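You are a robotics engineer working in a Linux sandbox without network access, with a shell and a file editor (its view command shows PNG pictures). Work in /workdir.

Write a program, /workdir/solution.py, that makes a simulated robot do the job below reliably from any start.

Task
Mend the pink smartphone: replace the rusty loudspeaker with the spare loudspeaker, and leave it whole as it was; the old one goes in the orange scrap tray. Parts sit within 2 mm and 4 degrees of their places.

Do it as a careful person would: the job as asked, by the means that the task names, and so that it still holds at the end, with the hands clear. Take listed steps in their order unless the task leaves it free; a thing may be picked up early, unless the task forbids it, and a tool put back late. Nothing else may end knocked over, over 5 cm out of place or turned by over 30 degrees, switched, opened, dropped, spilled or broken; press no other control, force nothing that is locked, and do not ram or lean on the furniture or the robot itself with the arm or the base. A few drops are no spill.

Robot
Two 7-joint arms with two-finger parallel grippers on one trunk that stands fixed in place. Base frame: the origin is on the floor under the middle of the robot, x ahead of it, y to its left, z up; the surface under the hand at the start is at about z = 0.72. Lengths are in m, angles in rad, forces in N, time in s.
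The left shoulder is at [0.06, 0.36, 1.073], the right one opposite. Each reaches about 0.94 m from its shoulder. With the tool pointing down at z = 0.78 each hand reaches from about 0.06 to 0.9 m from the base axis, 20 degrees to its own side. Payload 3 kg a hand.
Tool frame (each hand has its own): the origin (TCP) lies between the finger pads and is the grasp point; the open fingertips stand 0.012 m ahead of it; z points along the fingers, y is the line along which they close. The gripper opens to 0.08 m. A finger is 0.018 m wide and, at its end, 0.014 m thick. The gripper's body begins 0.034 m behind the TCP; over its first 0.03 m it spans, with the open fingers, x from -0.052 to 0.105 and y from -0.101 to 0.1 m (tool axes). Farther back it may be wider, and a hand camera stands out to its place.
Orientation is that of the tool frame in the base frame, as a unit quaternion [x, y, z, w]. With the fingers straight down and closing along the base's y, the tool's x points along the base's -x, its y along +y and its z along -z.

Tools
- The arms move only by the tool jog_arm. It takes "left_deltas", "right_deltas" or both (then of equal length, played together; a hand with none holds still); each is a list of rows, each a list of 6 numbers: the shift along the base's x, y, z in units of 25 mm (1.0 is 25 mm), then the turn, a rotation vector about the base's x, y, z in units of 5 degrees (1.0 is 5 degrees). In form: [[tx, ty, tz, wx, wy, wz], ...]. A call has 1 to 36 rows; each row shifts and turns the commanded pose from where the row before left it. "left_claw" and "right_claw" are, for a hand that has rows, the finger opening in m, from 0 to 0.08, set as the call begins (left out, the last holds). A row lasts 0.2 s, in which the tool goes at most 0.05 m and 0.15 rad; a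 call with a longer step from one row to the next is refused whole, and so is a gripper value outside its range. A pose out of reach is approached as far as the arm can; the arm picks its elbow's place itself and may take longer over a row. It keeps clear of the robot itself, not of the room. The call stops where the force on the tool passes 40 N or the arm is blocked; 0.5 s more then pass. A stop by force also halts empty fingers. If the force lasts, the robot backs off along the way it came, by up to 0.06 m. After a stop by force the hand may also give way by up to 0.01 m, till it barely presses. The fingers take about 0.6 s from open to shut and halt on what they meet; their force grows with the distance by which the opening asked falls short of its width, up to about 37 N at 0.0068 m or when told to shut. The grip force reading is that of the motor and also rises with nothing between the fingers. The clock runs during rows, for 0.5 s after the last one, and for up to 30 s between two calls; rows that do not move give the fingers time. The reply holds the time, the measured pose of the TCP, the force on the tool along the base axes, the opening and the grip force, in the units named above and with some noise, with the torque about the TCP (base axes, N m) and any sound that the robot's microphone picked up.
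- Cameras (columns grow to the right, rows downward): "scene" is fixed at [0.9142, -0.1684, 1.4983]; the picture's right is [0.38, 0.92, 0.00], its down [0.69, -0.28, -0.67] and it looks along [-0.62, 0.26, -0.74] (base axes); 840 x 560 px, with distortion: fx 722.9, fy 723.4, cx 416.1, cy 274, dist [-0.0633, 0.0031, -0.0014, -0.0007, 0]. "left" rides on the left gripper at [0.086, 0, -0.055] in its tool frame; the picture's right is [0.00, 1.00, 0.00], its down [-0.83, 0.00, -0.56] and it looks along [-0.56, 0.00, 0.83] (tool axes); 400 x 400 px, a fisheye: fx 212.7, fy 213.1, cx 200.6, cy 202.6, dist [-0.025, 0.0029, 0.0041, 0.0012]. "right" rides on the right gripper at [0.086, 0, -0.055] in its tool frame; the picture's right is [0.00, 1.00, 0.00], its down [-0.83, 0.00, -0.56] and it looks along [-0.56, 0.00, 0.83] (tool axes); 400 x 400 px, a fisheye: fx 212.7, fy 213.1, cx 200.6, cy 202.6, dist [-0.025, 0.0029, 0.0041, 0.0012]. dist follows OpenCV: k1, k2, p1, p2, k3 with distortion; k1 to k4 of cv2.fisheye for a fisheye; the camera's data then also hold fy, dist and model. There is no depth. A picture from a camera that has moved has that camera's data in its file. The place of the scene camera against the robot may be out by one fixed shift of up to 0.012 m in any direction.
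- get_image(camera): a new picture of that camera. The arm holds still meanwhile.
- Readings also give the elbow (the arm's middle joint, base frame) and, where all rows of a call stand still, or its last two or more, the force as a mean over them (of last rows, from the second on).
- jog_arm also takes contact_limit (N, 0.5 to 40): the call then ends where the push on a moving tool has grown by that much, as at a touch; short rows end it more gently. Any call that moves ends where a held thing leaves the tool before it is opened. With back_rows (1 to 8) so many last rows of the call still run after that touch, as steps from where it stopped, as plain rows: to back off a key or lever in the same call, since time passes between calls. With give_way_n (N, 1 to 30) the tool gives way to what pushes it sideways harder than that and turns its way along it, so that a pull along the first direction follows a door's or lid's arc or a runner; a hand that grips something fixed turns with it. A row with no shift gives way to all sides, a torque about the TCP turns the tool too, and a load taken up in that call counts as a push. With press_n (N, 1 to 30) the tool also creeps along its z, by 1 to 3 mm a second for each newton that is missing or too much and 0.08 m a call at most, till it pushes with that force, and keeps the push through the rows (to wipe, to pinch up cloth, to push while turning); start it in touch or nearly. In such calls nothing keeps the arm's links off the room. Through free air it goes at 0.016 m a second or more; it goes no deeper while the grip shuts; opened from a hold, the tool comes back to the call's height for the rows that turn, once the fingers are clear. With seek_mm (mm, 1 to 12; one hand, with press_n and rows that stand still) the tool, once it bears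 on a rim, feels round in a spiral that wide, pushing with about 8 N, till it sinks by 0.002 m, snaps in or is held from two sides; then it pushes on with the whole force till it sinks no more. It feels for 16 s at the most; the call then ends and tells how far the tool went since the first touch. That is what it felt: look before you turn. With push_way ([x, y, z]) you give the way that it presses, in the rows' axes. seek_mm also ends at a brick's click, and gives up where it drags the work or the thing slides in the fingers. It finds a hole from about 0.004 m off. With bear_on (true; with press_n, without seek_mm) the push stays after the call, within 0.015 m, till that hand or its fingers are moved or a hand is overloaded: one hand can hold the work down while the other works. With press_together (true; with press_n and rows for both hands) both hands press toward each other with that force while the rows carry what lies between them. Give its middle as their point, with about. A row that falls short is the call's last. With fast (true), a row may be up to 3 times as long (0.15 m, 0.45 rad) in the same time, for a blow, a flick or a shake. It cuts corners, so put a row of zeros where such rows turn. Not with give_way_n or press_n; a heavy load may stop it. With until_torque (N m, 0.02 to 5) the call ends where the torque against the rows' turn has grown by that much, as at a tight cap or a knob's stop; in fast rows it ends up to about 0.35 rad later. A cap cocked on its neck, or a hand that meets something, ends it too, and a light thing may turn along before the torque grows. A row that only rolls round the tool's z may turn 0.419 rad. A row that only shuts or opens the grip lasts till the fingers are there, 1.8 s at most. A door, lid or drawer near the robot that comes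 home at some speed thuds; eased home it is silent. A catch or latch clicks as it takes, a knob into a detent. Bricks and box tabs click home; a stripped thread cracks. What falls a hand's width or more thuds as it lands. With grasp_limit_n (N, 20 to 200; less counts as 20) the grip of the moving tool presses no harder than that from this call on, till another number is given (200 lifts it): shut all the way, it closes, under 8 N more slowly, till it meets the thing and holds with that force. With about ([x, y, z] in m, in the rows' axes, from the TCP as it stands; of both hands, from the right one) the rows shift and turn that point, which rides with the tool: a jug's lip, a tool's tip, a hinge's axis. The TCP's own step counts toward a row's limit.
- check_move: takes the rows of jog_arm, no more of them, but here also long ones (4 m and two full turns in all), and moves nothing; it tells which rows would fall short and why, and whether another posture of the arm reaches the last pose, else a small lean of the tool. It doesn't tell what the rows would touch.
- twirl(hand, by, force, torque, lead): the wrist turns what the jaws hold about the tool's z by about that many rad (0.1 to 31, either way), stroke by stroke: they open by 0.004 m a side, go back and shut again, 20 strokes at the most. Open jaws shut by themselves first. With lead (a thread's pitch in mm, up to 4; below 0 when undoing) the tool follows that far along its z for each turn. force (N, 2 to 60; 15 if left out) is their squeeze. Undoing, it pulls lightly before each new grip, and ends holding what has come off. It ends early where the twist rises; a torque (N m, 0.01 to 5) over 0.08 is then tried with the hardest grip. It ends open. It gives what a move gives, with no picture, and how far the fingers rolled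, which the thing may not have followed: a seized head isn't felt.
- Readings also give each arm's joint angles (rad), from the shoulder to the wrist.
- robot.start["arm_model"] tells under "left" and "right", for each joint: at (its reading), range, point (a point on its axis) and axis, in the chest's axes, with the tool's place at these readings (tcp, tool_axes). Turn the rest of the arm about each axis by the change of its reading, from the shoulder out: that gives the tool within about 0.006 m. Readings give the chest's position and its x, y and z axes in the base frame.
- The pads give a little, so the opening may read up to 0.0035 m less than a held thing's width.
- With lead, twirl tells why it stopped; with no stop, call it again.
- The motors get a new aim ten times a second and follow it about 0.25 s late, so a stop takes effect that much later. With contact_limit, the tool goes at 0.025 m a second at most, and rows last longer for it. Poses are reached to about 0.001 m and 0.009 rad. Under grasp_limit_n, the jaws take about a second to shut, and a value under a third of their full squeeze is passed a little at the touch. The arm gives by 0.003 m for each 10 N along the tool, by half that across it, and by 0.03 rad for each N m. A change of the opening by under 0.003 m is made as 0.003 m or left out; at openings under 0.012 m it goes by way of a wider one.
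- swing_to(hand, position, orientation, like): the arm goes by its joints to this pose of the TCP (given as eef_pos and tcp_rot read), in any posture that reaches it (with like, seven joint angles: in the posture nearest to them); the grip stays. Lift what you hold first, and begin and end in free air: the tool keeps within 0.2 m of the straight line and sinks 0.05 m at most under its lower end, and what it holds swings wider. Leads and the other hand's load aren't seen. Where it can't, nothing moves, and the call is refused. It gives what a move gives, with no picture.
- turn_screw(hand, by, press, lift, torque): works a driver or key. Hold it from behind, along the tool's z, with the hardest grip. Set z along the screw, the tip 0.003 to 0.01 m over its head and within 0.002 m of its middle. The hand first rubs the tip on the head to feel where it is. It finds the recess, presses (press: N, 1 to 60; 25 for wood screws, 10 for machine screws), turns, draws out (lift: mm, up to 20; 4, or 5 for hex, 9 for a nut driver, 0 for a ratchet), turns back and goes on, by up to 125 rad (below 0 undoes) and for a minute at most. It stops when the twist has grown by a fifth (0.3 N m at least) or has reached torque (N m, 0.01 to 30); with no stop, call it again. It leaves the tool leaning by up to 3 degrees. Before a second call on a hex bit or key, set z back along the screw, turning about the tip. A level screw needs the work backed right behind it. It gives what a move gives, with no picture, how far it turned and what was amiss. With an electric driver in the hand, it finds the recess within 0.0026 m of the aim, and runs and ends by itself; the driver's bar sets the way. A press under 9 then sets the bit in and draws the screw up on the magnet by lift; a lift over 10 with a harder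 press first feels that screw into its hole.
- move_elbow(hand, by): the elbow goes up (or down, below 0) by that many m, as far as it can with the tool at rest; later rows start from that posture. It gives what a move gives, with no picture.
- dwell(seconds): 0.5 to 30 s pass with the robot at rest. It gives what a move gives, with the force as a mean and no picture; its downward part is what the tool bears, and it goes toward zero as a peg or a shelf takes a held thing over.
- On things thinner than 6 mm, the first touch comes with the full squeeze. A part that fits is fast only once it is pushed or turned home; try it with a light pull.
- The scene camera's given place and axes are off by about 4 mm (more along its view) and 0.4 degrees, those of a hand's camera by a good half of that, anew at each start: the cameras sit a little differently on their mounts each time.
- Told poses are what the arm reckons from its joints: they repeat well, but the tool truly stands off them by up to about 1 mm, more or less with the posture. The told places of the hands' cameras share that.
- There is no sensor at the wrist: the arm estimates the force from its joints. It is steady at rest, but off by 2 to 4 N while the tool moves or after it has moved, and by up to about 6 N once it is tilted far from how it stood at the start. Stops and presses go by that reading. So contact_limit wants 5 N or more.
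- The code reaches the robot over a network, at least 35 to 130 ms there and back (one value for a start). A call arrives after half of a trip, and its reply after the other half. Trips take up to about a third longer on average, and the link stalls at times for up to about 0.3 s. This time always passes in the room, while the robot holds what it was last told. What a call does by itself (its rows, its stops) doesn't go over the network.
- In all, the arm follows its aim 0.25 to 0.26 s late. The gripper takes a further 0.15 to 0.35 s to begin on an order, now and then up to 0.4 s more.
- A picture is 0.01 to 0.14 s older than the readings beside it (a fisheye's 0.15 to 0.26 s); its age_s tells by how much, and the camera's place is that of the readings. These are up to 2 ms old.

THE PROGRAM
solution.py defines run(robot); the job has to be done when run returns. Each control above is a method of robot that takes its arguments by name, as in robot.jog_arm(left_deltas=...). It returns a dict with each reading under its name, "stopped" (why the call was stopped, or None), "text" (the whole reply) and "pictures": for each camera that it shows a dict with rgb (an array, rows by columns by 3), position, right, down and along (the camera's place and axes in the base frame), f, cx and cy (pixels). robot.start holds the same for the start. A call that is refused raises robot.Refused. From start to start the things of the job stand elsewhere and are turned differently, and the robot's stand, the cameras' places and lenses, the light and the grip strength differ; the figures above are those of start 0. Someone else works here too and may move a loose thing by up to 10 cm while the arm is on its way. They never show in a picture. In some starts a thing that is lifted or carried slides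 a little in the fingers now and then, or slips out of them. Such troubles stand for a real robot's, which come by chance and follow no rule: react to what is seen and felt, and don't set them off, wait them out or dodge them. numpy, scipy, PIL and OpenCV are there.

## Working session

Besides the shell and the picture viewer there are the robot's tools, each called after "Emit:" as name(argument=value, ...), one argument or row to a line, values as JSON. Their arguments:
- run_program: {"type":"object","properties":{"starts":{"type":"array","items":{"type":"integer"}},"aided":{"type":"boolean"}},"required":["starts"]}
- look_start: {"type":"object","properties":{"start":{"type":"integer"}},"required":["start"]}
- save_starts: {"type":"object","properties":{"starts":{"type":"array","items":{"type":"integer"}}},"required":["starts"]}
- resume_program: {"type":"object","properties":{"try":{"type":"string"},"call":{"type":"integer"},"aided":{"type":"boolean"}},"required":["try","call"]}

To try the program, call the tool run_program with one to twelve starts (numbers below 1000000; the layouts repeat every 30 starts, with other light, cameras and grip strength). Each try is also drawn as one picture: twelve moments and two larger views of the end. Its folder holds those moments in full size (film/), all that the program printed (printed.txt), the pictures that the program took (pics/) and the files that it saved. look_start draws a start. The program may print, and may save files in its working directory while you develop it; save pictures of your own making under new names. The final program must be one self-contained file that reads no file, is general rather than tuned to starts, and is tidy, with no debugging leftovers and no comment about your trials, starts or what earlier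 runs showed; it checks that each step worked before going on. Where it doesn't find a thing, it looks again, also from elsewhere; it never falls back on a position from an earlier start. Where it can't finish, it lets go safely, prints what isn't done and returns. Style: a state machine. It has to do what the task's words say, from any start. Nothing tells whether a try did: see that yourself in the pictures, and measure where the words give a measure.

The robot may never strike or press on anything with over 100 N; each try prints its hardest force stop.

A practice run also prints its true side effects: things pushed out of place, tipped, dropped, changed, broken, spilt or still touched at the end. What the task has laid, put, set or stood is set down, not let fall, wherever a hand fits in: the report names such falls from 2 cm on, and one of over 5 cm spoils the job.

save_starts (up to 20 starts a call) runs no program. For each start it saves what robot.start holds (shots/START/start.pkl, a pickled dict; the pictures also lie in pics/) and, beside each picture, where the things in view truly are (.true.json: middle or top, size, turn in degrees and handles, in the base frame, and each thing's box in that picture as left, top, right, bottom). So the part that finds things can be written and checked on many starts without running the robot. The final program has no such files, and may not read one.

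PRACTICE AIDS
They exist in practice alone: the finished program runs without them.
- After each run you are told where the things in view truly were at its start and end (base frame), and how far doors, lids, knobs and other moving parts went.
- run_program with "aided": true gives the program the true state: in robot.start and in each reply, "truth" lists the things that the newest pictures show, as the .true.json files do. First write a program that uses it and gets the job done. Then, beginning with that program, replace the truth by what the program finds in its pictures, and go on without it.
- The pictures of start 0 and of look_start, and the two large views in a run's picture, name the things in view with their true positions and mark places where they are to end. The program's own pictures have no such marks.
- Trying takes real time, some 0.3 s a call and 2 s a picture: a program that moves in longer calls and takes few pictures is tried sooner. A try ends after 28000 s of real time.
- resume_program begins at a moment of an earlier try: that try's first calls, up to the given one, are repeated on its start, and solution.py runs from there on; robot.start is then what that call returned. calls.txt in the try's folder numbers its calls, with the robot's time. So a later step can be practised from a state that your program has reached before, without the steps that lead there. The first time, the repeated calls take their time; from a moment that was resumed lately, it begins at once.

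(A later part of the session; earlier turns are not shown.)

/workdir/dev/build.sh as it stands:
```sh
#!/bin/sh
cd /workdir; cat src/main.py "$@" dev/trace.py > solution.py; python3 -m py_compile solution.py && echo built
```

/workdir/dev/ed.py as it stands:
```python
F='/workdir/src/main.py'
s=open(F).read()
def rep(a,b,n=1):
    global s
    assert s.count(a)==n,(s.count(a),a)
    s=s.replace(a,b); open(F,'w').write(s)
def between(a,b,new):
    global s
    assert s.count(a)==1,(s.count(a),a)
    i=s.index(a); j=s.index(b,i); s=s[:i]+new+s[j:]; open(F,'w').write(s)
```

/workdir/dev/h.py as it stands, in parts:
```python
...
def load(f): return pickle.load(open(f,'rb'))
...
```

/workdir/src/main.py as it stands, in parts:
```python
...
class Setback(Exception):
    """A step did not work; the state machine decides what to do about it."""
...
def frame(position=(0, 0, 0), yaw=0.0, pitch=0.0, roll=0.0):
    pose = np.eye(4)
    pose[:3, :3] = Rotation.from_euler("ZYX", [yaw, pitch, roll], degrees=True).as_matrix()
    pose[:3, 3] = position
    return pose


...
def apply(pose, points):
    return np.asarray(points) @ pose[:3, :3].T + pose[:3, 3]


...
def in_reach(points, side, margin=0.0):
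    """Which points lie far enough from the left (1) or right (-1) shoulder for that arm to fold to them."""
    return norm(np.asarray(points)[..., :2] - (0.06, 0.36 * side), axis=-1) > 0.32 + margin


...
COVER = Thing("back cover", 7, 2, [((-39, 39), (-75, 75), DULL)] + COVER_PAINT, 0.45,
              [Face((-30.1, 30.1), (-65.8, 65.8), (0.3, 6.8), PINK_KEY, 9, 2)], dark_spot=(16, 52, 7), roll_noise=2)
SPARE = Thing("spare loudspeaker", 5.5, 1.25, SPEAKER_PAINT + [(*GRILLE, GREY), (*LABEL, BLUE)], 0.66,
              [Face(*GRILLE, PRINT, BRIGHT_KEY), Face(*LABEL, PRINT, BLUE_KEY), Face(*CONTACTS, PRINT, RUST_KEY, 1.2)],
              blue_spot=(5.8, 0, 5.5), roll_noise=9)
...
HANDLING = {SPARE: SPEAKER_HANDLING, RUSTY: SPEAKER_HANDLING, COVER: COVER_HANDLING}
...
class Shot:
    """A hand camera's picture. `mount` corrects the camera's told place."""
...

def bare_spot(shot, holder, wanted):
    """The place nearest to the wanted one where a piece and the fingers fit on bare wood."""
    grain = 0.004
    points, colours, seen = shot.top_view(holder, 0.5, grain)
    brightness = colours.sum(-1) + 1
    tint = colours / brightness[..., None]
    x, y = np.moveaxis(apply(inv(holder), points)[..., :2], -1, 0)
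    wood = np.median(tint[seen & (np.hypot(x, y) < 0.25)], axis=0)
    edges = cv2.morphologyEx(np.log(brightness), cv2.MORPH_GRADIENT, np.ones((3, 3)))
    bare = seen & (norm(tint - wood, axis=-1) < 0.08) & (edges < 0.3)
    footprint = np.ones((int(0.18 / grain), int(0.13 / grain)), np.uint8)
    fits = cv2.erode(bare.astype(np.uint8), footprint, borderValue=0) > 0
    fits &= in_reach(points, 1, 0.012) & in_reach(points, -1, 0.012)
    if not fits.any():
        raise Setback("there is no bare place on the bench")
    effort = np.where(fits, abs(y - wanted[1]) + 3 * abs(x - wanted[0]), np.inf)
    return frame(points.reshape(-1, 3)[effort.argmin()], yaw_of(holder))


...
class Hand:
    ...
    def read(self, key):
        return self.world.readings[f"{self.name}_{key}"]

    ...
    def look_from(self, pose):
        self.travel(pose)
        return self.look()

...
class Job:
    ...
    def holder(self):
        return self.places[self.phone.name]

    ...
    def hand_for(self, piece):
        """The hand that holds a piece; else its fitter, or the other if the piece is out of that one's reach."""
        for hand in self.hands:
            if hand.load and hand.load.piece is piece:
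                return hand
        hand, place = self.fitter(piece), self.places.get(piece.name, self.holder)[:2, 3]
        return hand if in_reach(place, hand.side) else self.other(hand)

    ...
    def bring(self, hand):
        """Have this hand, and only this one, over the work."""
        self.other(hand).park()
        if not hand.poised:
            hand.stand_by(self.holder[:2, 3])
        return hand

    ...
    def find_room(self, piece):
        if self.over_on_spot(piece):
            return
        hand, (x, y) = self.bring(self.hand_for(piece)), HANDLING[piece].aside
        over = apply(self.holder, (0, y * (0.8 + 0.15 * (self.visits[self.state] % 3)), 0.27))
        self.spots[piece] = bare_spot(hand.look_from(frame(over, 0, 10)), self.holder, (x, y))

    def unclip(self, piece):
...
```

View /workdir/dev/m.png

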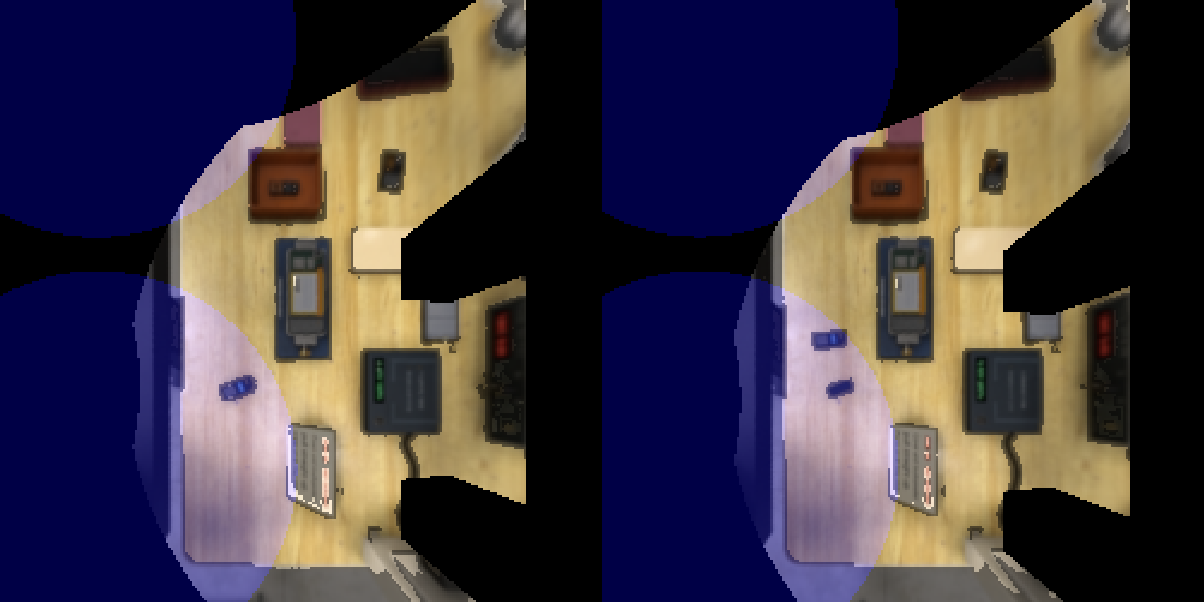

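```bash
cd /workdir/dev; python3 - <<'E'
from ed import *
rep('''def bare_spot(shot, holder, wanted):
    """The place nearest to the wanted one where a piece and the fingers fit on bare wood."""
    grain = 0.004
''','''def bare_spot(shot, holder, piece):
    """A place where a piece and the fingers fit on bare wood: as roomy and as near the usual one as may be."""
    handling, grain = HANDLING[piece], 0.004
''')
between('    footprint = np.ones((int(0.18','    return frame(points.reshape','''    footprints = np.linspace(np.maximum(handling.size[1::-1] + 0.04, 0.09), (0.18, 0.13), 4) / grain
    room = sum(cv2.erode(np.uint8(bare), np.ones(sides, np.uint8), borderValue=0) for sides in footprints.astype(int))
    fits = (room > 0) & in_reach(points, 1, 0.012) & in_reach(points, -1, 0.012)
    if not fits.any():
        raise Setback("there is no bare place on the bench")
    effort = np.where(fits, 3 * abs(x - handling.aside[0]) + abs(y - handling.aside[1]) - 0.15 * room, np.inf)
''')
rep('''        hand, (x, y) = self.bring(self.hand_for(piece)), HANDLING[piece].aside
        over = apply(self.holder, (0, y * (0.8 + 0.15 * (self.visits[self.state] % 3)), 0.27))
        self.spots[piece] = bare_spot(hand.look_from(frame(over, 0, 10)), self.holder, (x, y))
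''','''        hand, (_, y) = self.bring(self.hand_for(piece)), HANDLING[piece].aside
        over = apply(self.holder, (0, y * (0.8 + 0.15 * (self.visits[self.state] % 3)), 0.27))
        self.spots[piece] = bare_spot(hand.look_from(frame(over, 0, 10)), self.holder, piece)
''')
E
awk 'length>120' ../src/main.py
cat > w10.py <<'E'
from h2 import *
import collections
out=collections.Counter()
for f in sorted(glob.glob('/workdir/runs/0[23]*/s*.pkl')):
    if int(f.split('/')[3][:3])<23: continue
    d=pickle.load(open(f,'rb')); st=d['state']
    if 'room' not in st: continue
    s=Shot(d['pic'],d['pose'],d['gap'],d['mount']); holder=d['places']['phone']
    piece=SPARE if 'spare' in st else COVER
    try: p=inv(holder)@bare_spot(s,holder,piece); r=(round(p[0,3],2),round(p[1,3],2))
    except Setback as e: r='none'
    out[piece.name[:5],st[:10],round(holder[0,3],2),round(holder[1,3],2),r]+=1
for k in sorted(out,key=str): print(*k,out[k])
E
python3 w10.py | sed 's/np.float64//g' | awk '{printf "%s | ", $0} NR%2==0{print ""}'
```

```text
back  find other 0.4 -0.08 ((0.0), (0.32)) 2 | back  find other 0.4 -0.08 ((0.0), (0.34)) 1 | 
back  find other 0.4 0.02 ((-0.0), (0.39)) 1 | back  find other 0.4 0.02 ((0.0), (0.32)) 2 | 
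back  find other 0.4 0.07 ((-0.0), (0.32)) 1 | back  find other 0.45 -0.03 ((-0.11), (0.04)) 1 | 
back  find other 0.45 -0.03 ((0.0), (0.4)) 1 | back  find other 0.5 -0.08 ((-0.1), (0.32)) 1 | 
back  find other 0.5 0.02 ((0.0), (0.32)) 2 | back  find other 0.5 0.02 ((0.0), (0.41)) 1 | 
back  find other 0.55 -0.03 ((-0.09), (0.33)) 1 | back  find other 0.55 -0.08 ((0.0), (0.32)) 1 | 
back  find other 0.55 -0.13 ((0.0), (0.32)) 1 | back  find room  0.4 -0.08 ((-0.0), (0.41)) 1 | 
back  find room  0.4 -0.08 ((-0.11), (0.04)) 1 | back  find room  0.4 0.02 ((0.0), (0.32)) 2 | 
back  find room  0.4 0.07 ((0.0), (0.4)) 1 | back  find room  0.45 -0.03 ((0.0), (0.32)) 2 | 
back  find room  0.5 0.02 ((-0.02), (0.41)) 1 | back  find room  0.5 0.02 ((0.0), (0.42)) 1 | 
back  find room  0.55 -0.08 ((0.0), (0.32)) 1 | back  find room 0.4 -0.03 ((0.0), (0.32)) 1 | 
back  find room 0.4 -0.08 ((0.0), (0.32)) 9 | back  find room 0.4 0.02 ((0.0), (0.32)) 6 | 
back  find room 0.4 0.07 ((-0.0), (0.33)) 1 | back  find room 0.4 0.07 ((0.0), (0.32)) 1 | 
back  find room 0.45 -0.03 ((0.0), (0.32)) 7 | back  find room 0.45 0.07 ((0.0), (0.32)) 1 | 
back  find room 0.5 -0.03 ((-0.0), (0.32)) 1 | back  find room 0.5 -0.08 ((0.0), (0.32)) 1 | 
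back  find room 0.5 0.02 ((0.0), (0.32)) 3 | back  find room 0.55 -0.03 ((-0.09), (0.32)) 1 | 
back  find room 0.55 -0.08 ((0.0), (0.32)) 6 | back  find room 0.55 -0.13 ((-0.0), (0.32)) 2 | 
spare find room  0.4 -0.03 ((-0.13), (-0.05)) 1 | spare find room  0.4 -0.08 ((-0.13), (-0.02)) 12 | 
spare find room  0.4 -0.08 ((-0.13), (0.01)) 1 | spare find room  0.4 -0.08 ((-0.13), (0.04)) 1 | 
spare find room  0.4 -0.08 ((-0.14), (0.03)) 11 | spare find room  0.4 0.02 ((-0.11), (-0.14)) 12 | 
spare find room  0.4 0.02 ((-0.13), (-0.12)) 1 | spare find room  0.4 0.02 ((-0.14), (0.03)) 2 | 
spare find room  0.4 0.07 ((-0.13), (-0.07)) 11 | spare find room  0.45 -0.03 ((-0.13), (-0.12)) 4 | 
spare find room  0.5 0.02 ((-0.13), (-0.08)) 1 | spare find room  0.5 0.02 ((-0.13), (-0.25)) 2 | 
spare find room  0.55 -0.08 ((-0.13), (-0.16)) 1 | spare find room  0.55 -0.13 ((-0.13), (-0.04)) 2 | 
spare find room  0.55 -0.13 ((-0.13), (-0.25)) 1 | spare find room  0.55 -0.13 ((-0.13), (-0.26)) 8 | 
spare find room  0.55 -0.13 ((-0.14), (-0.28)) 1 | 
```

```bash
cd /workdir/dev; cat inject.py; ./build.sh
```

```text
# ======================= dev fault injection =======================
def _inject(plan):
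    import random
    st = {'job': None, 'rng': None, 'left': dict(plan)}
    init = Job.__init__
    def init2(self, robot):
        init(self, robot); st['job'] = self
        st['rng'] = random.Random(int(sum(robot.start['left_eef_pos']) * 1e4 + sum(robot.start['right_eef_pos']) * 1e5) + SEED)
    Job.__init__ = init2
    carry = Hand.carry_over
    def carry2(self, pose):
        state = st['job'].state
        here = self.pose @ self.load.in_hand if self.load else None
        if st['left'].get(state, 0) > 0 and self.load and tilt_of(here) < 10 and norm((pose - here)[:2, 3]) > 0.03:
            st['left'][state] -= 1
            f = st['rng'].uniform(*RANGE.get(state, (0.1, 0.9)))
            way = (pose - here)[:3, 3] * (1, 1, 0); step = way / norm(way) * 0.02
            mid = frame(here[:3, 3] * (1, 1, 0) + (0, 0, BENCH) + f * way - 0.5 * step, yaw_of(here) + f * wrap(yaw_of(pose) - yaw_of(here)))
            carry(self, mid)
            rel = (inv(st['job'].holder) @ self.pose @ self.load.in_hand)[:3, 3] * 1e3
            print(f"  DROP in '{state}' at {rel.round()}")
            self.jog([[*step, 0, 0, 0]] * 2 + [[0] * 6] * 2, **{f"{self.name}_claw": 0.08})
        carry(self, pose)
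    Hand.carry_over = carry2
SEED = 0
RANGE = {'scrap the rusty one': (0.45, 0.9), 'bring the spare': (0.3, 0.85)}
_inject({'lay the cover down': 1, 'scrap the rusty one': 1, 'bring the spare': 1, 'bring the cover': 1})
TAIL = 1
built
```

Emit:
run_program(
  starts=[22],
  aided=true,
)

```text
start 22: the program ran to its end; ended at 409 s after 287 calls; force stops 0; side effects: none; picture: runs/036_start22/film.png
truly, at the start (base frame, m): spare loudspeaker middle [0.294, -0.225, 0.731], turned -68.0 degrees; pink back cover middle [0.4, -0.08, 0.758], turned -90.0 degrees; orange scrap tray top [0.37, 0.1, 0.724], turned -90.0 degrees; alcohol pump dish middle [0.7, -0.015, 0.805], slid to -0.0 (shut 0.0, open 0.004); black circuit board middle [0.55, 0.135, 0.721], turned 82.0 degrees; charge key middle [0.516, -0.275, 0.742], slid to -0.0 (shut 0.0, open 0.002); wipes box middle [0.748, 0.145, 0.761], turned 133.0 degrees; repair ticket middle [0.412, -0.345, 0.748], turned -90.0 degrees; gold glass back middle [0.555, 0.0, 0.728], turned -180.0 degrees; gold phone middle [0.555, 0.0, 0.723], turned -180.0 degrees; alcohol dispenser middle [0.7, -0.015, 0.759], turned -90.0 degrees; battery charger plug middle [0.56, -0.458, 0.805], turned -180.0 degrees; battery charger middle [0.555, -0.23, 0.732], turned -90.0 degrees; black port tester middle [0.748, 0.145, 0.736], turned 136.0 degrees; stickers box middle [0.777, 0.108, 0.754], turned 135.0 degrees; screen cleaner spray trigger middle [0.841, -0.025, 0.9], turned to -0.0 degrees (shut 0.0, open 20.0)
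truly, at the end (base frame, m): pink back cover middle [0.4, -0.08, 0.758], turned -90.0 degrees; rusty loudspeaker middle [0.372, 0.086, 0.727], turned -90.0 degrees; orange scrap tray top [0.37, 0.1, 0.724], turned -90.0 degrees; battery charger plug middle [0.56, -0.458, 0.805], turned -180.0 degrees; microfibre cloth middle [0.546, 0.573, 0.723], its own corners [[0.614, 0.506, 0.723], [0.61, 0.636, 0.725], [0.481, 0.637, 0.723], [0.485, 0.508, 0.723]], 100% lying open; repair ticket middle [0.412, -0.345, 0.748], turned -90.0 degrees; teal phone middle [0.565, 0.41, 0.724], turned 86.0 degrees; battery charger cord middle [0.572, -0.386, 0.732]; charge key middle [0.516, -0.275, 0.742], slid to -0.0 (shut 0.0, open 0.002); red phone middle [0.565, 0.3, 0.724], turned 98.0 degrees; battery charger middle [0.555, -0.23, 0.732], turned -90.0 degrees; white back cover middle [0.735, 0.485, 0.722], turned 94.0 degrees; phone hot plate plug middle [0.79, -0.458, 0.805], turned -180.0 degrees; hot plate power key middle [0.705, -0.283, 0.753], slid to -0.0 (shut 0.0, open 0.002); loudspeaker rest middle [0.294, -0.225, 0.724], turned -68.0 degrees; steel screw dish middle [0.735, 0.345, 0.728], turned 90.0 degrees
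truly, parts that move: alcohol pump dish slides from 0 (shut) to 4 (open) mm: -0 at the start, -0 to -0 on the way, -0 at the end; charge key slides from 0 (shut) to 2 (open) mm: -0 at the start, -0 to -0 on the way, -0 at the end; screen cleaner spray trigger turns from 0 (shut) to 20 (open) degrees: -0 at the start, -0 to -0 on the way, -0 at the end; new phone battery pull tab turns from -9 (shut) to 180 (open) degrees: -9 at the start, -9 to -9 on the way, -9 at the end; heat dial turns from 0 (shut) to 270 (open) degrees: 0 at the start, 0 to 0 on the way, 0 at the end; flat phone battery lead turns from -10 (shut) to 170 (open) degrees: -0.1 at the start, -0.1 to -0.1 on the way, -0.1 at the end; hot plate power key slides from 0 (shut) to 2 (open) mm: -0 at the start, -0 to -0 on the way, -0 at the end; charger spring pin slides from 0 (shut) to 1 (open) mm: -0 at the start, -0 to -0 on the way, -0 at the end
scrap the rusty one: the rusty loudspeaker slipped out of the fingers
look at the spare: the spare loudspeaker lies too near the shoulder of the arm that fits it
Done: the spare is in, the cover is on and the rusty loudspeaker lies in the tray.
```

```bash
cd /workdir/dev; cp ../src/main.py main_v6.py; sed "s/^_inject({.*/_inject({'right the spare': 1, 'bring the spare': 1, 'bring the cover': 1})/; s/^SEED = 0/SEED = 3/" inject.py > inject2.py; ./build.sh dev/inject2.py
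```

```text
built
```

Emit:
run_program(
  starts=[24,26,29,17],
  aided=true,
)

```text
start 24: the program ran to its end; ended at 525 s after 380 calls; force stops 0; side effects: none; picture: runs/037_start24/film.png
truly, at the start (base frame, m): spare loudspeaker middle [0.287, -0.265, 0.731], turned -85.0 degrees; pink back cover middle [0.4, -0.08, 0.758], turned -90.0 degrees; orange scrap tray top [0.37, 0.1, 0.724], turned -90.0 degrees; alcohol pump dish middle [0.7, -0.015, 0.805], slid to -0.0 (shut 0.0, open 0.004); screen cleaner spray trigger middle [0.841, -0.025, 0.9], turned to -0.0 degrees (shut 0.0, open 20.0); alcohol dispenser middle [0.7, -0.015, 0.759], turned -90.0 degrees; repair ticket middle [0.412, -0.345, 0.748], turned -90.0 degrees; screen cleaner spray middle [0.81, -0.025, 0.832], turned -180.0 degrees; battery charger plug middle [0.56, -0.458, 0.805], turned -180.0 degrees; gold glass back middle [0.555, 0.0, 0.728], turned -180.0 degrees; wipes box middle [0.748, 0.145, 0.761], turned 133.0 degrees; gold phone middle [0.555, 0.0, 0.723], turned -180.0 degrees; stickers box middle [0.777, 0.108, 0.754], turned 135.0 degrees; charge key middle [0.516, -0.275, 0.742], slid to -0.0 (shut 0.0, open 0.002); black circuit board middle [0.55, 0.135, 0.721], turned 82.0 degrees; black port tester middle [0.748, 0.145, 0.736], turned 136.0 degrees
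truly, at the end (base frame, m): pink back cover middle [0.4, -0.08, 0.758], turned -90.0 degrees; rusty loudspeaker middle [0.37, 0.102, 0.727], turned -89.0 degrees; orange scrap tray top [0.37, 0.1, 0.724], turned -90.0 degrees; battery charger plug middle [0.56, -0.458, 0.805], turned -180.0 degrees; repair ticket middle [0.412, -0.345, 0.748], turned -90.0 degrees; teal phone middle [0.565, 0.41, 0.724], turned 86.0 degrees; battery charger cord middle [0.572, -0.386, 0.732]; charge key middle [0.516, -0.275, 0.742], slid to -0.0 (shut 0.0, open 0.002); red phone middle [0.565, 0.3, 0.724], turned 98.0 degrees; battery charger middle [0.555, -0.23, 0.732], turned -90.0 degrees; loudspeaker rest middle [0.287, -0.265, 0.724], turned -85.0 degrees; phone hot plate plug middle [0.79, -0.458, 0.805], turned -180.0 degrees; hot plate power key middle [0.705, -0.283, 0.753], slid to -0.0 (shut 0.0, open 0.002); steel screw dish middle [0.735, 0.345, 0.728], turned 90.0 degrees; heat dial middle [0.698, -0.225, 0.75], turned to 0.0 degrees (shut 0.0, open 270.0); phone hot plate cord middle [0.792, -0.389, 0.732]
truly, parts that move: alcohol pump dish slides from 0 (shut) to 4 (open) mm: -0 at the start, -0 to -0 on the way, -0 at the end; screen cleaner spray trigger turns from 0 (shut) to 20 (open) degrees: -0 at the start, -0 to -0 on the way, -0 at the end; charge key slides from 0 (shut) to 2 (open) mm: -0 at the start, -0 to -0 on the way, -0 at the end; new phone battery pull tab turns from -9 (shut) to 180 (open) degrees: -9 at the start, -9 to -9 on the way, -9 at the end; hot plate power key slides from 0 (shut) to 2 (open) mm: -0 at the start, -0 to -0 on the way, -0 at the end; heat dial turns from 0 (shut) to 270 (open) degrees: 0 at the start, 0 to 0 on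 the way, 0 at the end; flat phone battery lead turns from -10 (shut) to 170 (open) degrees: -0.1 at the start, -0.1 to -0.1 on the way, -0.1 at the end; charger spring pin slides from 0 (shut) to 1 (open) mm: -0 at the start, -0 to -0 on the way, -0 at the end
Done: the spare is in, the cover is on and the rusty loudspeaker lies in the tray.

start 26: the program ran to its end; ended at 626 s after 419 calls; force stops 0; side effects: none; picture: runs/037_start26/film.png
truly, at the start (base frame, m): spare loudspeaker middle [0.329, -0.281, 0.731], turned -110.0 degrees; pink back cover middle [0.4, -0.08, 0.758], turned -90.0 degrees; orange scrap tray top [0.37, 0.1, 0.724], turned -90.0 degrees; battery charger plug middle [0.56, -0.458, 0.805], turned -180.0 degrees; repair ticket middle [0.412, -0.345, 0.748], turned -90.0 degrees; charge key middle [0.516, -0.275, 0.742], slid to -0.0 (shut 0.0, open 0.002); battery charger middle [0.555, -0.23, 0.732], turned -90.0 degrees; battery charger cord middle [0.572, -0.386, 0.732]; loudspeaker rest middle [0.329, -0.281, 0.724], turned -110.0 degrees; alcohol pump dish middle [0.7, -0.015, 0.805], slid to -0.0 (shut 0.0, open 0.004); black circuit board middle [0.55, 0.135, 0.721], turned 82.0 degrees; gold glass back middle [0.555, 0.0, 0.728], turned -180.0 degrees; gold phone middle [0.555, 0.0, 0.723], turned -180.0 degrees; phone holder middle [0.4, -0.08, 0.74], turned -90.0 degrees; heat dial middle [0.698, -0.225, 0.75], turned to 0.0 degrees (shut 0.0, open 270.0); orange scrap tray middle [0.37, 0.1, 0.732], turned -90.0 degrees
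truly, at the end (base frame, m): pink back cover middle [0.4, -0.08, 0.758], turned -90.0 degrees; rusty loudspeaker middle [0.37, 0.101, 0.727], turned -90.0 degrees; orange scrap tray top [0.37, 0.1, 0.724], turned -90.0 degrees; battery charger plug middle [0.56, -0.458, 0.805], turned -180.0 degrees; microfibre cloth middle [0.546, 0.573, 0.723], its own corners [[0.614, 0.506, 0.723], [0.61, 0.636, 0.725], [0.481, 0.637, 0.723], [0.485, 0.508, 0.723]], 100% lying open; repair ticket middle [0.412, -0.345, 0.748], turned -90.0 degrees; teal phone middle [0.565, 0.41, 0.724], turned 86.0 degrees; battery charger cord middle [0.572, -0.386, 0.732]; charge key middle [0.516, -0.275, 0.742], slid to -0.0 (shut 0.0, open 0.002); red phone middle [0.565, 0.3, 0.724], turned 98.0 degrees; loudspeaker rest middle [0.329, -0.281, 0.724], turned -110.0 degrees; battery charger middle [0.555, -0.23, 0.732], turned -90.0 degrees; white back cover middle [0.735, 0.485, 0.722], turned 94.0 degrees; phone hot plate plug middle [0.79, -0.458, 0.805], turned -180.0 degrees; hot plate power key middle [0.705, -0.283, 0.753], slid to -0.0 (shut 0.0, open 0.002); steel screw dish middle [0.735, 0.345, 0.728], turned 90.0 degrees
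truly, parts that move: charge key slides from 0 (shut) to 2 (open) mm: -0 at the start, -0 to -0 on the way, -0 at the end; alcohol pump dish slides from 0 (shut) to 4 (open) mm: -0 at the start, -0 to -0 on the way, -0 at the end; heat dial turns from 0 (shut) to 270 (open) degrees: 0 at the start, 0 to 0 on the way, 0 at the end; flat phone battery lead turns from -10 (shut) to 170 (open) degrees: -0.1 at the start, -0.1 to -0.1 on the way, -0.1 at the end; new phone battery pull tab turns from -9 (shut) to 180 (open) degrees: -9 at the start, -9 to -9 on the way, -9 at the end; hot plate power key slides from 0 (shut) to 2 (open) mm: -0 at the start, -0 to -0 on the way, -0 at the end; charger spring pin slides from 0 (shut) to 1 (open) mm: -0 at the start, -0 to -0 on the way, -0 at the end
Done: the spare is in, the cover is on and the rusty loudspeaker lies in the tray.

start 29: the program ran to its end; ended at 504 s after 352 calls; force stops 0; side effects: none; picture: runs/037_start29/film.png
truly, at the start (base frame, m): spare loudspeaker middle [0.299, -0.198, 0.731], turned -128.0 degrees; pink back cover middle [0.4, -0.03, 0.758], turned -90.0 degrees; orange scrap tray top [0.37, 0.15, 0.724], turned -90.0 degrees; battery charger plug middle [0.56, -0.408, 0.805], turned -180.0 degrees; repair ticket middle [0.412, -0.295, 0.748], turned -90.0 degrees; charge key middle [0.516, -0.225, 0.742], slid to -0.0 (shut 0.0, open 0.002); battery charger cord middle [0.572, -0.336, 0.732]; battery charger middle [0.555, -0.18, 0.732], turned -90.0 degrees; black circuit board middle [0.55, 0.185, 0.721], turned 82.0 degrees; alcohol pump dish middle [0.7, 0.035, 0.805], slid to -0.0 (shut 0.0, open 0.004); loudspeaker rest middle [0.299, -0.198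, 0.724], turned -128.0 degrees; hot plate power key middle [0.705, -0.233, 0.753], slid to -0.0 (shut 0.0, open 0.002); gold glass back middle [0.555, 0.05, 0.728], turned -180.0 degrees; orange scrap tray middle [0.37, 0.15, 0.732], turned -90.0 degrees; gold phone middle [0.555, 0.05, 0.723], turned -180.0 degrees; heat dial middle [0.698, -0.175, 0.75], turned to 0.0 degrees (shut 0.0, open 270.0)
truly, at the end (base frame, m): pink back cover middle [0.4, -0.031, 0.758], turned -90.0 degrees; rusty loudspeaker middle [0.368, 0.15, 0.727], turned -91.0 degrees; orange scrap tray top [0.37, 0.15, 0.724], turned -90.0 degrees; battery charger plug middle [0.56, -0.408, 0.805], turned -180.0 degrees; teal phone middle [0.565, 0.46, 0.724], turned 86.0 degrees; microfibre cloth middle [0.546, 0.623, 0.723], its own corners [[0.615, 0.556, 0.723], [0.611, 0.686, 0.725], [0.481, 0.687, 0.723], [0.485, 0.558, 0.723]], 100% lying open; repair ticket middle [0.412, -0.295, 0.748], turned -90.0 degrees; red phone middle [0.565, 0.35, 0.724], turned 98.0 degrees; battery charger cord middle [0.572, -0.336, 0.732]; charge key middle [0.516, -0.225, 0.742], slid to -0.0 (shut 0.0, open 0.002); white back cover middle [0.735, 0.535, 0.722], turned 94.0 degrees; new phone battery middle [0.682, 0.68, 0.722], turned -180.0 degrees; phone hot plate plug middle [0.79, -0.408, 0.805], turned -180.0 degrees; steel screw dish middle [0.735, 0.395, 0.728], turned 90.0 degrees; battery charger middle [0.555, -0.18, 0.732], turned -90.0 degrees; loudspeaker rest middle [0.299, -0.198, 0.724], turned -128.0 degrees
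truly, parts that move: charge key slides from 0 (shut) to 2 (open) mm: -0 at the start, -0 to -0 on the way, -0 at the end; alcohol pump dish slides from 0 (shut) to 4 (open) mm: -0 at the start, -0 to -0 on the way, -0 at the end; hot plate power key slides from 0 (shut) to 2 (open) mm: -0 at the start, -0 to -0 on the way, -0 at the end; heat dial turns from 0 (shut) to 270 (open) degrees: 0 at the start, 0 to 0 on the way, 0 at the end; new phone battery pull tab turns from -9 (shut) to 180 (open) degrees: -9 at the start, -9 to -9 on the way, -9 at the end; flat phone battery lead turns from -10 (shut) to 170 (open) degrees: -0.1 at the start, -0.1 to -0.1 on the way, -0.1 at the end; charger spring pin slides from 0 (shut) to 1 (open) mm: -0 at the start, -0 to -0 on the way, -0 at the end
Done: the spare is in, the cover is on and the rusty loudspeaker lies in the tray.

start 17: the program ran to its end; ended at 517 s after 376 calls; force stops 0; side effects: none; picture: runs/037_start17/film.png
truly, at the start (base frame, m): spare loudspeaker middle [0.311, -0.042, 0.731], turned -86.0 degrees; pink back cover middle [0.4, 0.02, 0.758], turned -90.0 degrees; orange scrap tray top [0.37, 0.2, 0.724], turned -90.0 degrees; hot plate power key middle [0.705, -0.183, 0.753], slid to -0.0 (shut 0.0, open 0.002); heat dial middle [0.698, -0.125, 0.75], turned to 0.0 degrees (shut 0.0, open 270.0); phone hot plate middle [0.775, -0.1, 0.756], turned -90.0 degrees; battery charger middle [0.555, -0.13, 0.732], turned -90.0 degrees; charge key middle [0.516, -0.175, 0.742], slid to -0.0 (shut 0.0, open 0.002); battery charger plug middle [0.56, -0.358, 0.805], turned -180.0 degrees; phone hot plate plug middle [0.79, -0.358, 0.805], turned -180.0 degrees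; black circuit board middle [0.55, 0.235, 0.721], turned 82.0 degrees; battery charger cord middle [0.572, -0.286, 0.732]; flat phone battery middle [0.63, -0.006, 0.722], turned 90.0 degrees; alcohol pump dish middle [0.7, 0.085, 0.805], slid to -0.0 (shut 0.0, open 0.004); screen cleaner spray trigger middle [0.841, 0.075, 0.9], turned to -0.0 degrees (shut 0.0, open 20.0); phone hot plate cord middle [0.792, -0.289, 0.732]
truly, at the end (base frame, m): pink back cover middle [0.4, 0.02, 0.758], turned -90.0 degrees; rusty loudspeaker middle [0.37, 0.2, 0.727], turned -90.0 degrees; orange scrap tray top [0.37, 0.2, 0.724], turned -90.0 degrees; teal phone middle [0.565, 0.51, 0.724], turned 86.0 degrees; red phone middle [0.565, 0.4, 0.724], turned 98.0 degrees; microfibre cloth middle [0.546, 0.673, 0.723], its own corners [[0.614, 0.606, 0.723], [0.61, 0.736, 0.725], [0.481, 0.737, 0.723], [0.485, 0.608, 0.723]], 100% lying open; battery charger cord middle [0.572, -0.286, 0.732]; repair ticket middle [0.412, -0.245, 0.748], turned -90.0 degrees; steel screw dish middle [0.735, 0.445, 0.728], turned 90.0 degrees; black circuit board middle [0.55, 0.235, 0.721], turned 82.0 degrees; white back cover middle [0.735, 0.585, 0.722], turned 94.0 degrees; orange scrap tray middle [0.37, 0.2, 0.732], turned -90.0 degrees; charge key middle [0.516, -0.175, 0.742], slid to -0.0 (shut 0.0, open 0.002); wipes box middle [0.748, 0.245, 0.761], turned 133.0 degrees
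truly, parts that move: hot plate power key slides from 0 (shut) to 2 (open) mm: -0 at the start, -0 to -0 on the way, -0 at the end; heat dial turns from 0 (shut) to 270 (open) degrees: 0 at the start, 0 to 0 on the way, 0 at the end; charge key slides from 0 (shut) to 2 (open) mm: -0 at the start, -0 to -0 on the way, -0 at the end; alcohol pump dish slides from 0 (shut) to 4 (open) mm: -0 at the start, -0 to -0 on the way, -0 at the end; screen cleaner spray trigger turns from 0 (shut) to 20 (open) degrees: -0 at the start, -0 to -0 on the way, -0 at the end; flat phone battery lead turns from -10 (shut) to 170 (open) degrees: -0.1 at the start, -0.1 to -0.1 on the way, -0.1 at the end; new phone battery pull tab turns from -9 (shut) to 180 (open) degrees: -9 at the start, -9 to -9 on the way, -9 at the end; charger spring pin slides from 0 (shut) to 1 (open) mm: -0 at the start, -0 to -0 on the way, -0 at the end
Done: the spare is in, the cover is on and the rusty loudspeaker lies in the tray.
```

```bash
cd /workdir; python3 -m pyflakes src/main.py 2>&1 | head; awk 'length>120' src/main.py; grep -n "truth\|open(\|pickle\|print(" src/main.py; grep -n "#" src/main.py | grep -v "\-\-\-\-" ; python3 - <<'E'
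import ast,re,collections
src=open('/workdir/src/main.py').read(); t=ast.parse(src)
names=[n.name for n in ast.walk(t) if isinstance(n,(ast.FunctionDef,ast.ClassDef))]
names+=[n.id for a in t.body if isinstance(a,ast.Assign) for x in a.targets for n in ast.walk(x) if isinstance(n,ast.Name)]
names+=[n.attr for n in ast.walk(t) if isinstance(n,ast.Attribute) and isinstance(n.ctx,ast.Store)]
print('used once:',[n for n in set(names) if len(re.findall(r'\b'+n+r'\b',src))<2])
E
cp src/main.py solution.py; cmp src/main.py solution.py && wc -l solution.py; ls runs | sed 's/.*start//' | sort -un | tr '\n' ' '
```

```text
python3.13: No module named pyflakes
772:            print(f"{self.state}: {error!r}")
774:            print("Done: the spare is in, the cover is on and the rusty loudspeaker lies in the tray.")
780:        print("Not done:", ", ".join(goal for goal, proof in GOALS.items() if proof not in self.passed))
790:            print(f"{self.state}: {setback}")
808:                print(f"letting go: {setback}")
881:            print(f"looking for the {thing.name}: {setback}")
185:# The colours along a loudspeaker's printed face; its other faces are black.
190:# What stands up from the bench and may be in the fingers' way: x from and to, y from and to, height (mm).
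196:# How a piece of the phone is handled. It is fitted with a grip across its x.
197:# `seat` is its pose in the holder and `end` the end of the holder's y from which it is worked.
198:# `brace` is where the other hand steadies the holder; the hands lean apart to clear each other.
199:# `aside` is where, seen from the holder, it is best laid down.
477:GRIP_HEIGHT = 0.0145            # of the TCP over the underside of a piece
478:TIP_REACH = 0.0135              # of the fingertips beyond the TCP
479:FINGER_ROOM = 0.009             # how much wider than a piece the fingers open round it
480:LEANS = range(-35, 53)          # of the hand, in degrees, with the fingertips down at the bench
481:CARRY_HEIGHT = BENCH + 0.046    # of a carried piece: just over the phone
482:CLEAR_HEIGHT = BENCH + 0.08     # of the TCP when the hand is out of the work's way
483:SWING_HEIGHT = BENCH + 0.26     # of the TCP in a swing, which may dip and tilt the hand
771:        except Exception as error:      # whatever the fault, the hands must still let go
1189:# state: (action, its thing, the next state, the state after a setback)
1213:# what is to be done: the state that proves it
used once: []
1223 solution.py
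0 1 2 3 4 5 6 7 8 9 10 11 12 13 14 15 16 17 18 19 20 21 22 23 24 25 26 27 28 29 30 34 60 61 64 68 71 74 75 77 78 120 126 127 130 133 136 139 grep: warning: stray \ before -
grep: warning: stray \ before -
grep: warning: stray \ before -
```

Emit:
run_program(
  starts=[302,303,305,308,311,314,318,321,322,324,326,329],
  aided=false,
)

```text
start 302: the program ran to its end; ended at 388 s after 279 calls; force stops 0; side effects: none; picture: runs/038_start302/film.png
truly, at the start (base frame, m): spare loudspeaker middle [0.516, -0.254, 0.731], turned -98.0 degrees; pink back cover middle [0.5, -0.08, 0.758], turned -90.0 degrees; orange scrap tray top [0.47, 0.1, 0.724], turned -90.0 degrees; black circuit board middle [0.65, 0.135, 0.721], turned 82.0 degrees; battery charger plug middle [0.66, -0.458, 0.805], turned -180.0 degrees; red phone middle [0.665, 0.3, 0.724], turned 98.0 degrees; wipes box middle [0.848, 0.145, 0.761], turned 133.0 degrees; alcohol pump dish middle [0.8, -0.015, 0.805], slid to -0.0 (shut 0.0, open 0.004); repair ticket middle [0.512, -0.345, 0.748], turned -90.0 degrees; gold glass back middle [0.655, 0.0, 0.728], turned -180.0 degrees; gold phone middle [0.655, 0.0, 0.723], turned -180.0 degrees; black port tester middle [0.848, 0.145, 0.736], turned 136.0 degrees; orange scrap tray middle [0.47, 0.1, 0.732], turned -90.0 degrees; stickers box middle [0.877, 0.108, 0.754], turned 135.0 degrees; alcohol dispenser middle [0.8, -0.015, 0.759], turned -90.0 degrees; blue flux box middle [0.889, 0.206, 0.75], turned 134.0 degrees
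truly, at the end (base frame, m): pink back cover middle [0.5, -0.08, 0.758], turned -90.0 degrees; rusty loudspeaker middle [0.47, 0.1, 0.727], turned -90.0 degrees; orange scrap tray top [0.47, 0.1, 0.724], turned -90.0 degrees; battery charger plug middle [0.66, -0.458, 0.805], turned -180.0 degrees; repair ticket middle [0.512, -0.345, 0.748], turned -90.0 degrees; microfibre cloth middle [0.646, 0.573, 0.723], its own corners [[0.714, 0.506, 0.723], [0.71, 0.636, 0.725], [0.581, 0.637, 0.723], [0.585, 0.508, 0.723]], 100% lying open; teal phone middle [0.665, 0.41, 0.724], turned 86.0 degrees; battery charger cord middle [0.672, -0.386, 0.732]; loudspeaker rest middle [0.516, -0.254, 0.724], turned -98.0 degrees; charge key middle [0.616, -0.275, 0.742], slid to -0.0 (shut 0.0, open 0.002); red phone middle [0.665, 0.3, 0.724], turned 98.0 degrees; battery charger middle [0.655, -0.23, 0.732], turned -90.0 degrees; new phone battery pull tab middle [0.782, 0.591, 0.722], turned to -9.0 degrees (shut -9.0, open 180.0); new phone battery middle [0.781, 0.63, 0.722], turned -180.0 degrees
truly, parts that move: alcohol pump dish slides from 0 (shut) to 4 (open) mm: -0 at the start, -0 to -0 on the way, -0 at the end; charge key slides from 0 (shut) to 2 (open) mm: -0 at the start, -0 to -0 on the way, -0 at the end; hot plate power key slides from 0 (shut) to 2 (open) mm: -0 at the start, -0 to -0 on the way, -0 at the end; new phone battery pull tab turns from -9 (shut) to 180 (open) degrees: -9 at the start, -9 to -9 on the way, -9 at the end; heat dial turns from 0 (shut) to 270 (open) degrees: 0 at the start, 0 to 0 on the way, 0 at the end; flat phone battery lead turns from -10 (shut) to 170 (open) degrees: -0.1 at the start, -0.1 to -0.1 on the way, -0.1 at the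 end; charger spring pin slides from 0 (shut) to 1 (open) mm: -0 at the start, -0 to -0 on the way, -0 at the end
Done: the spare is in, the cover is on and the rusty loudspeaker lies in the tray.

start 303: the program ran to its end; ended at 404 s after 293 calls; force stops 1, the hardest at 40 N; side effects: none; picture: runs/038_start303/film.png
truly, at the start (base frame, m): spare loudspeaker middle [0.421, -0.235, 0.731], turned -110.0 degrees; pink back cover middle [0.4, -0.08, 0.758], turned -90.0 degrees; orange scrap tray top [0.37, 0.1, 0.724], turned -90.0 degrees; battery charger plug middle [0.56, -0.458, 0.805], turned -180.0 degrees; battery charger cord middle [0.572, -0.386, 0.732]; repair ticket middle [0.412, -0.345, 0.748], turned -90.0 degrees; charge key middle [0.516, -0.275, 0.742], slid to -0.0 (shut 0.0, open 0.002); gold glass back middle [0.555, 0.0, 0.728], turned -180.0 degrees; gold phone middle [0.555, 0.0, 0.723], turned -180.0 degrees; black circuit board middle [0.55, 0.135, 0.721], turned 82.0 degrees; orange scrap tray middle [0.37, 0.1, 0.732], turned -90.0 degrees; alcohol pump dish middle [0.7, -0.015, 0.805], slid to -0.0 (shut 0.0, open 0.004); phone holder middle [0.4, -0.08, 0.74], turned -90.0 degrees; battery charger middle [0.555, -0.23, 0.732], turned -90.0 degrees; loudspeaker rest middle [0.421, -0.235, 0.724], turned -110.0 degrees; alcohol dispenser middle [0.7, -0.015, 0.759], turned -90.0 degrees
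truly, at the end (base frame, m): pink back cover middle [0.4, -0.081, 0.758], turned -90.0 degrees; rusty loudspeaker middle [0.371, 0.101, 0.727], turned -90.0 degrees; orange scrap tray top [0.37, 0.1, 0.724], turned -90.0 degrees; battery charger plug middle [0.56, -0.458, 0.805], turned -180.0 degrees; microfibre cloth middle [0.546, 0.573, 0.723], its own corners [[0.614, 0.506, 0.723], [0.61, 0.636, 0.725], [0.481, 0.637, 0.723], [0.485, 0.508, 0.723]], 100% lying open; repair ticket middle [0.412, -0.345, 0.748], turned -90.0 degrees; teal phone middle [0.565, 0.41, 0.724], turned 86.0 degrees; battery charger cord middle [0.572, -0.386, 0.732]; charge key middle [0.516, -0.275, 0.742], slid to -0.0 (shut 0.0, open 0.002); red phone middle [0.565, 0.3, 0.724], turned 98.0 degrees; new phone battery pull tab middle [0.682, 0.591, 0.722], turned to -9.0 degrees (shut -9.0, open 180.0); loudspeaker rest middle [0.421, -0.235, 0.724], turned -110.0 degrees; new phone battery middle [0.681, 0.63, 0.722], turned -180.0 degrees; battery charger middle [0.555, -0.23, 0.732], turned -90.0 degrees; white back cover middle [0.735, 0.485, 0.722], turned 94.0 degrees; phone hot plate plug middle [0.79, -0.458, 0.805], turned -180.0 degrees
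truly, parts that move: charge key slides from 0 (shut) to 2 (open) mm: -0 at the start, -0 to -0 on the way, -0 at the end; alcohol pump dish slides from 0 (shut) to 4 (open) mm: -0 at the start, -0 to -0 on the way, -0 at the end; heat dial turns from 0 (shut) to 270 (open) degrees: 0 at the start, 0 to 0 on the way, 0 at the end; new phone battery pull tab turns from -9 (shut) to 180 (open) degrees: -9 at the start, -9 to -9 on the way, -9 at the end; flat phone battery lead turns from -10 (shut) to 170 (open) degrees: -0.1 at the start, -0.1 to -0.1 on the way, -0.1 at the end; charger spring pin slides from 0 (shut) to 1 (open) mm: -0 at the start, -0 to -0 on the way, -0 at the end; hot plate power key slides from 0 (shut) to 2 (open) mm: -0 at the start, -0 to -0 on the way, -0 at the end
Done: the spare is in, the cover is on and the rusty loudspeaker lies in the tray.

start 305: the program ran to its end; ended at 481 s after 371 calls; force stops 2, the hardest at 46 N; side effects: none; picture: runs/038_start305/film.png
truly, at the start (base frame, m): spare loudspeaker middle [0.446, -0.127, 0.731], turned -98.0 degrees; pink back cover middle [0.4, 0.02, 0.758], turned -90.0 degrees; orange scrap tray top [0.37, 0.2, 0.724], turned -90.0 degrees; battery charger plug middle [0.56, -0.358, 0.805], turned -180.0 degrees; heat dial middle [0.698, -0.125, 0.75], turned to 0.0 degrees (shut 0.0, open 270.0); phone hot plate plug middle [0.79, -0.358, 0.805], turned -180.0 degrees; black circuit board middle [0.55, 0.235, 0.721], turned 82.0 degrees; charge key middle [0.516, -0.175, 0.742], slid to -0.0 (shut 0.0, open 0.002); battery charger cord middle [0.572, -0.286, 0.732]; battery charger middle [0.555, -0.13, 0.732], turned -90.0 degrees; phone hot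 plate middle [0.775, -0.1, 0.756], turned -90.0 degrees; orange scrap tray middle [0.37, 0.2, 0.732], turned -90.0 degrees; alcohol pump dish middle [0.7, 0.085, 0.805], slid to -0.0 (shut 0.0, open 0.004); gold glass back middle [0.555, 0.1, 0.728], turned -180.0 degrees; red phone middle [0.565, 0.4, 0.724], turned 98.0 degrees; gold phone middle [0.555, 0.1, 0.723], turned -180.0 degrees
truly, at the end (base frame, m): pink back cover middle [0.4, 0.02, 0.758], turned -90.0 degrees; rusty loudspeaker middle [0.368, 0.203, 0.727], turned -89.0 degrees; orange scrap tray top [0.37, 0.2, 0.724], turned -90.0 degrees; battery charger plug middle [0.56, -0.358, 0.805], turned -180.0 degrees; teal phone middle [0.565, 0.51, 0.724], turned 86.0 degrees; red phone middle [0.565, 0.4, 0.724], turned 98.0 degrees; battery charger cord middle [0.572, -0.286, 0.732]; repair ticket middle [0.412, -0.245, 0.748], turned -90.0 degrees; black circuit board middle [0.55, 0.235, 0.721], turned 82.0 degrees; steel screw dish middle [0.735, 0.445, 0.728], turned 90.0 degrees; orange scrap tray middle [0.37, 0.2, 0.732], turned -90.0 degrees; charge key middle [0.516, -0.175, 0.742], slid to -0.0 (shut 0.0, open 0.002); wipes box middle [0.748, 0.245, 0.761], turned 133.0 degrees
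truly, parts that move: heat dial turns from 0 (shut) to 270 (open) degrees: 0 at the start, 0 to 0 on the way, 0 at the end; charge key slides from 0 (shut) to 2 (open) mm: -0 at the start, -0 to -0 on the way, -0 at the end; alcohol pump dish slides from 0 (shut) to 4 (open) mm: -0 at the start, -0 to -0 on the way, -0 at the end; screen cleaner spray trigger turns from 0 (shut) to 20 (open) degrees: -0 at the start, -0 to -0 on the way, -0 at the end; flat phone battery lead turns from -10 (shut) to 170 (open) degrees: -0.1 at the start, -0.1 to -0.1 on the way, -0.1 at the end; new phone battery pull tab turns from -9 (shut) to 180 (open) degrees: -9 at the start, -9 to -9 on the way, -9 at the end; hot plate power key slides from 0 (shut) to 2 (open) mm: -0 at the start, -0 to -0 on the way, -0 at the end; charger spring pin slides from 0 (shut) to 1 (open) mm: -0 at the start, -0 to -0 on the way, -0 at the end
press the spare: the spare loudspeaker did not snap in
bring the spare: the spare loudspeaker slipped out of the fingers
Done: the spare is in, the cover is on and the rusty loudspeaker lies in the tray.

start 308: the program ran to its end; ended at 390 s after 274 calls; force stops 0; side effects: none; picture: runs/038_start308/film.png
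truly, at the start (base frame, m): spare loudspeaker middle [0.314, -0.034, 0.731], turned -128.0 degrees; pink back cover middle [0.45, 0.07, 0.758], turned -90.0 degrees; orange scrap tray top [0.42, 0.25, 0.724], turned -90.0 degrees; battery charger plug middle [0.61, -0.308, 0.805], turned -180.0 degrees; charge key middle [0.566, -0.125, 0.742], slid to -0.0 (shut 0.0, open 0.002); repair ticket middle [0.462, -0.195, 0.748], turned -90.0 degrees; battery charger cord middle [0.622, -0.236, 0.732]; battery charger middle [0.605, -0.08, 0.732], turned -90.0 degrees; orange scrap tray middle [0.42, 0.25, 0.732], turned -90.0 degrees; black circuit board middle [0.6, 0.285, 0.721], turned 82.0 degrees; heat dial middle [0.748, -0.075, 0.75], turned to 0.0 degrees (shut 0.0, open 270.0); gold glass back middle [0.605, 0.15, 0.728], turned -180.0 degrees; gold phone middle [0.605, 0.15, 0.723], turned -180.0 degrees; phone holder middle [0.45, 0.07, 0.74], turned -90.0 degrees; red phone middle [0.615, 0.45, 0.724], turned 98.0 degrees; flat phone battery middle [0.68, 0.043, 0.722], turned 90.0 degrees
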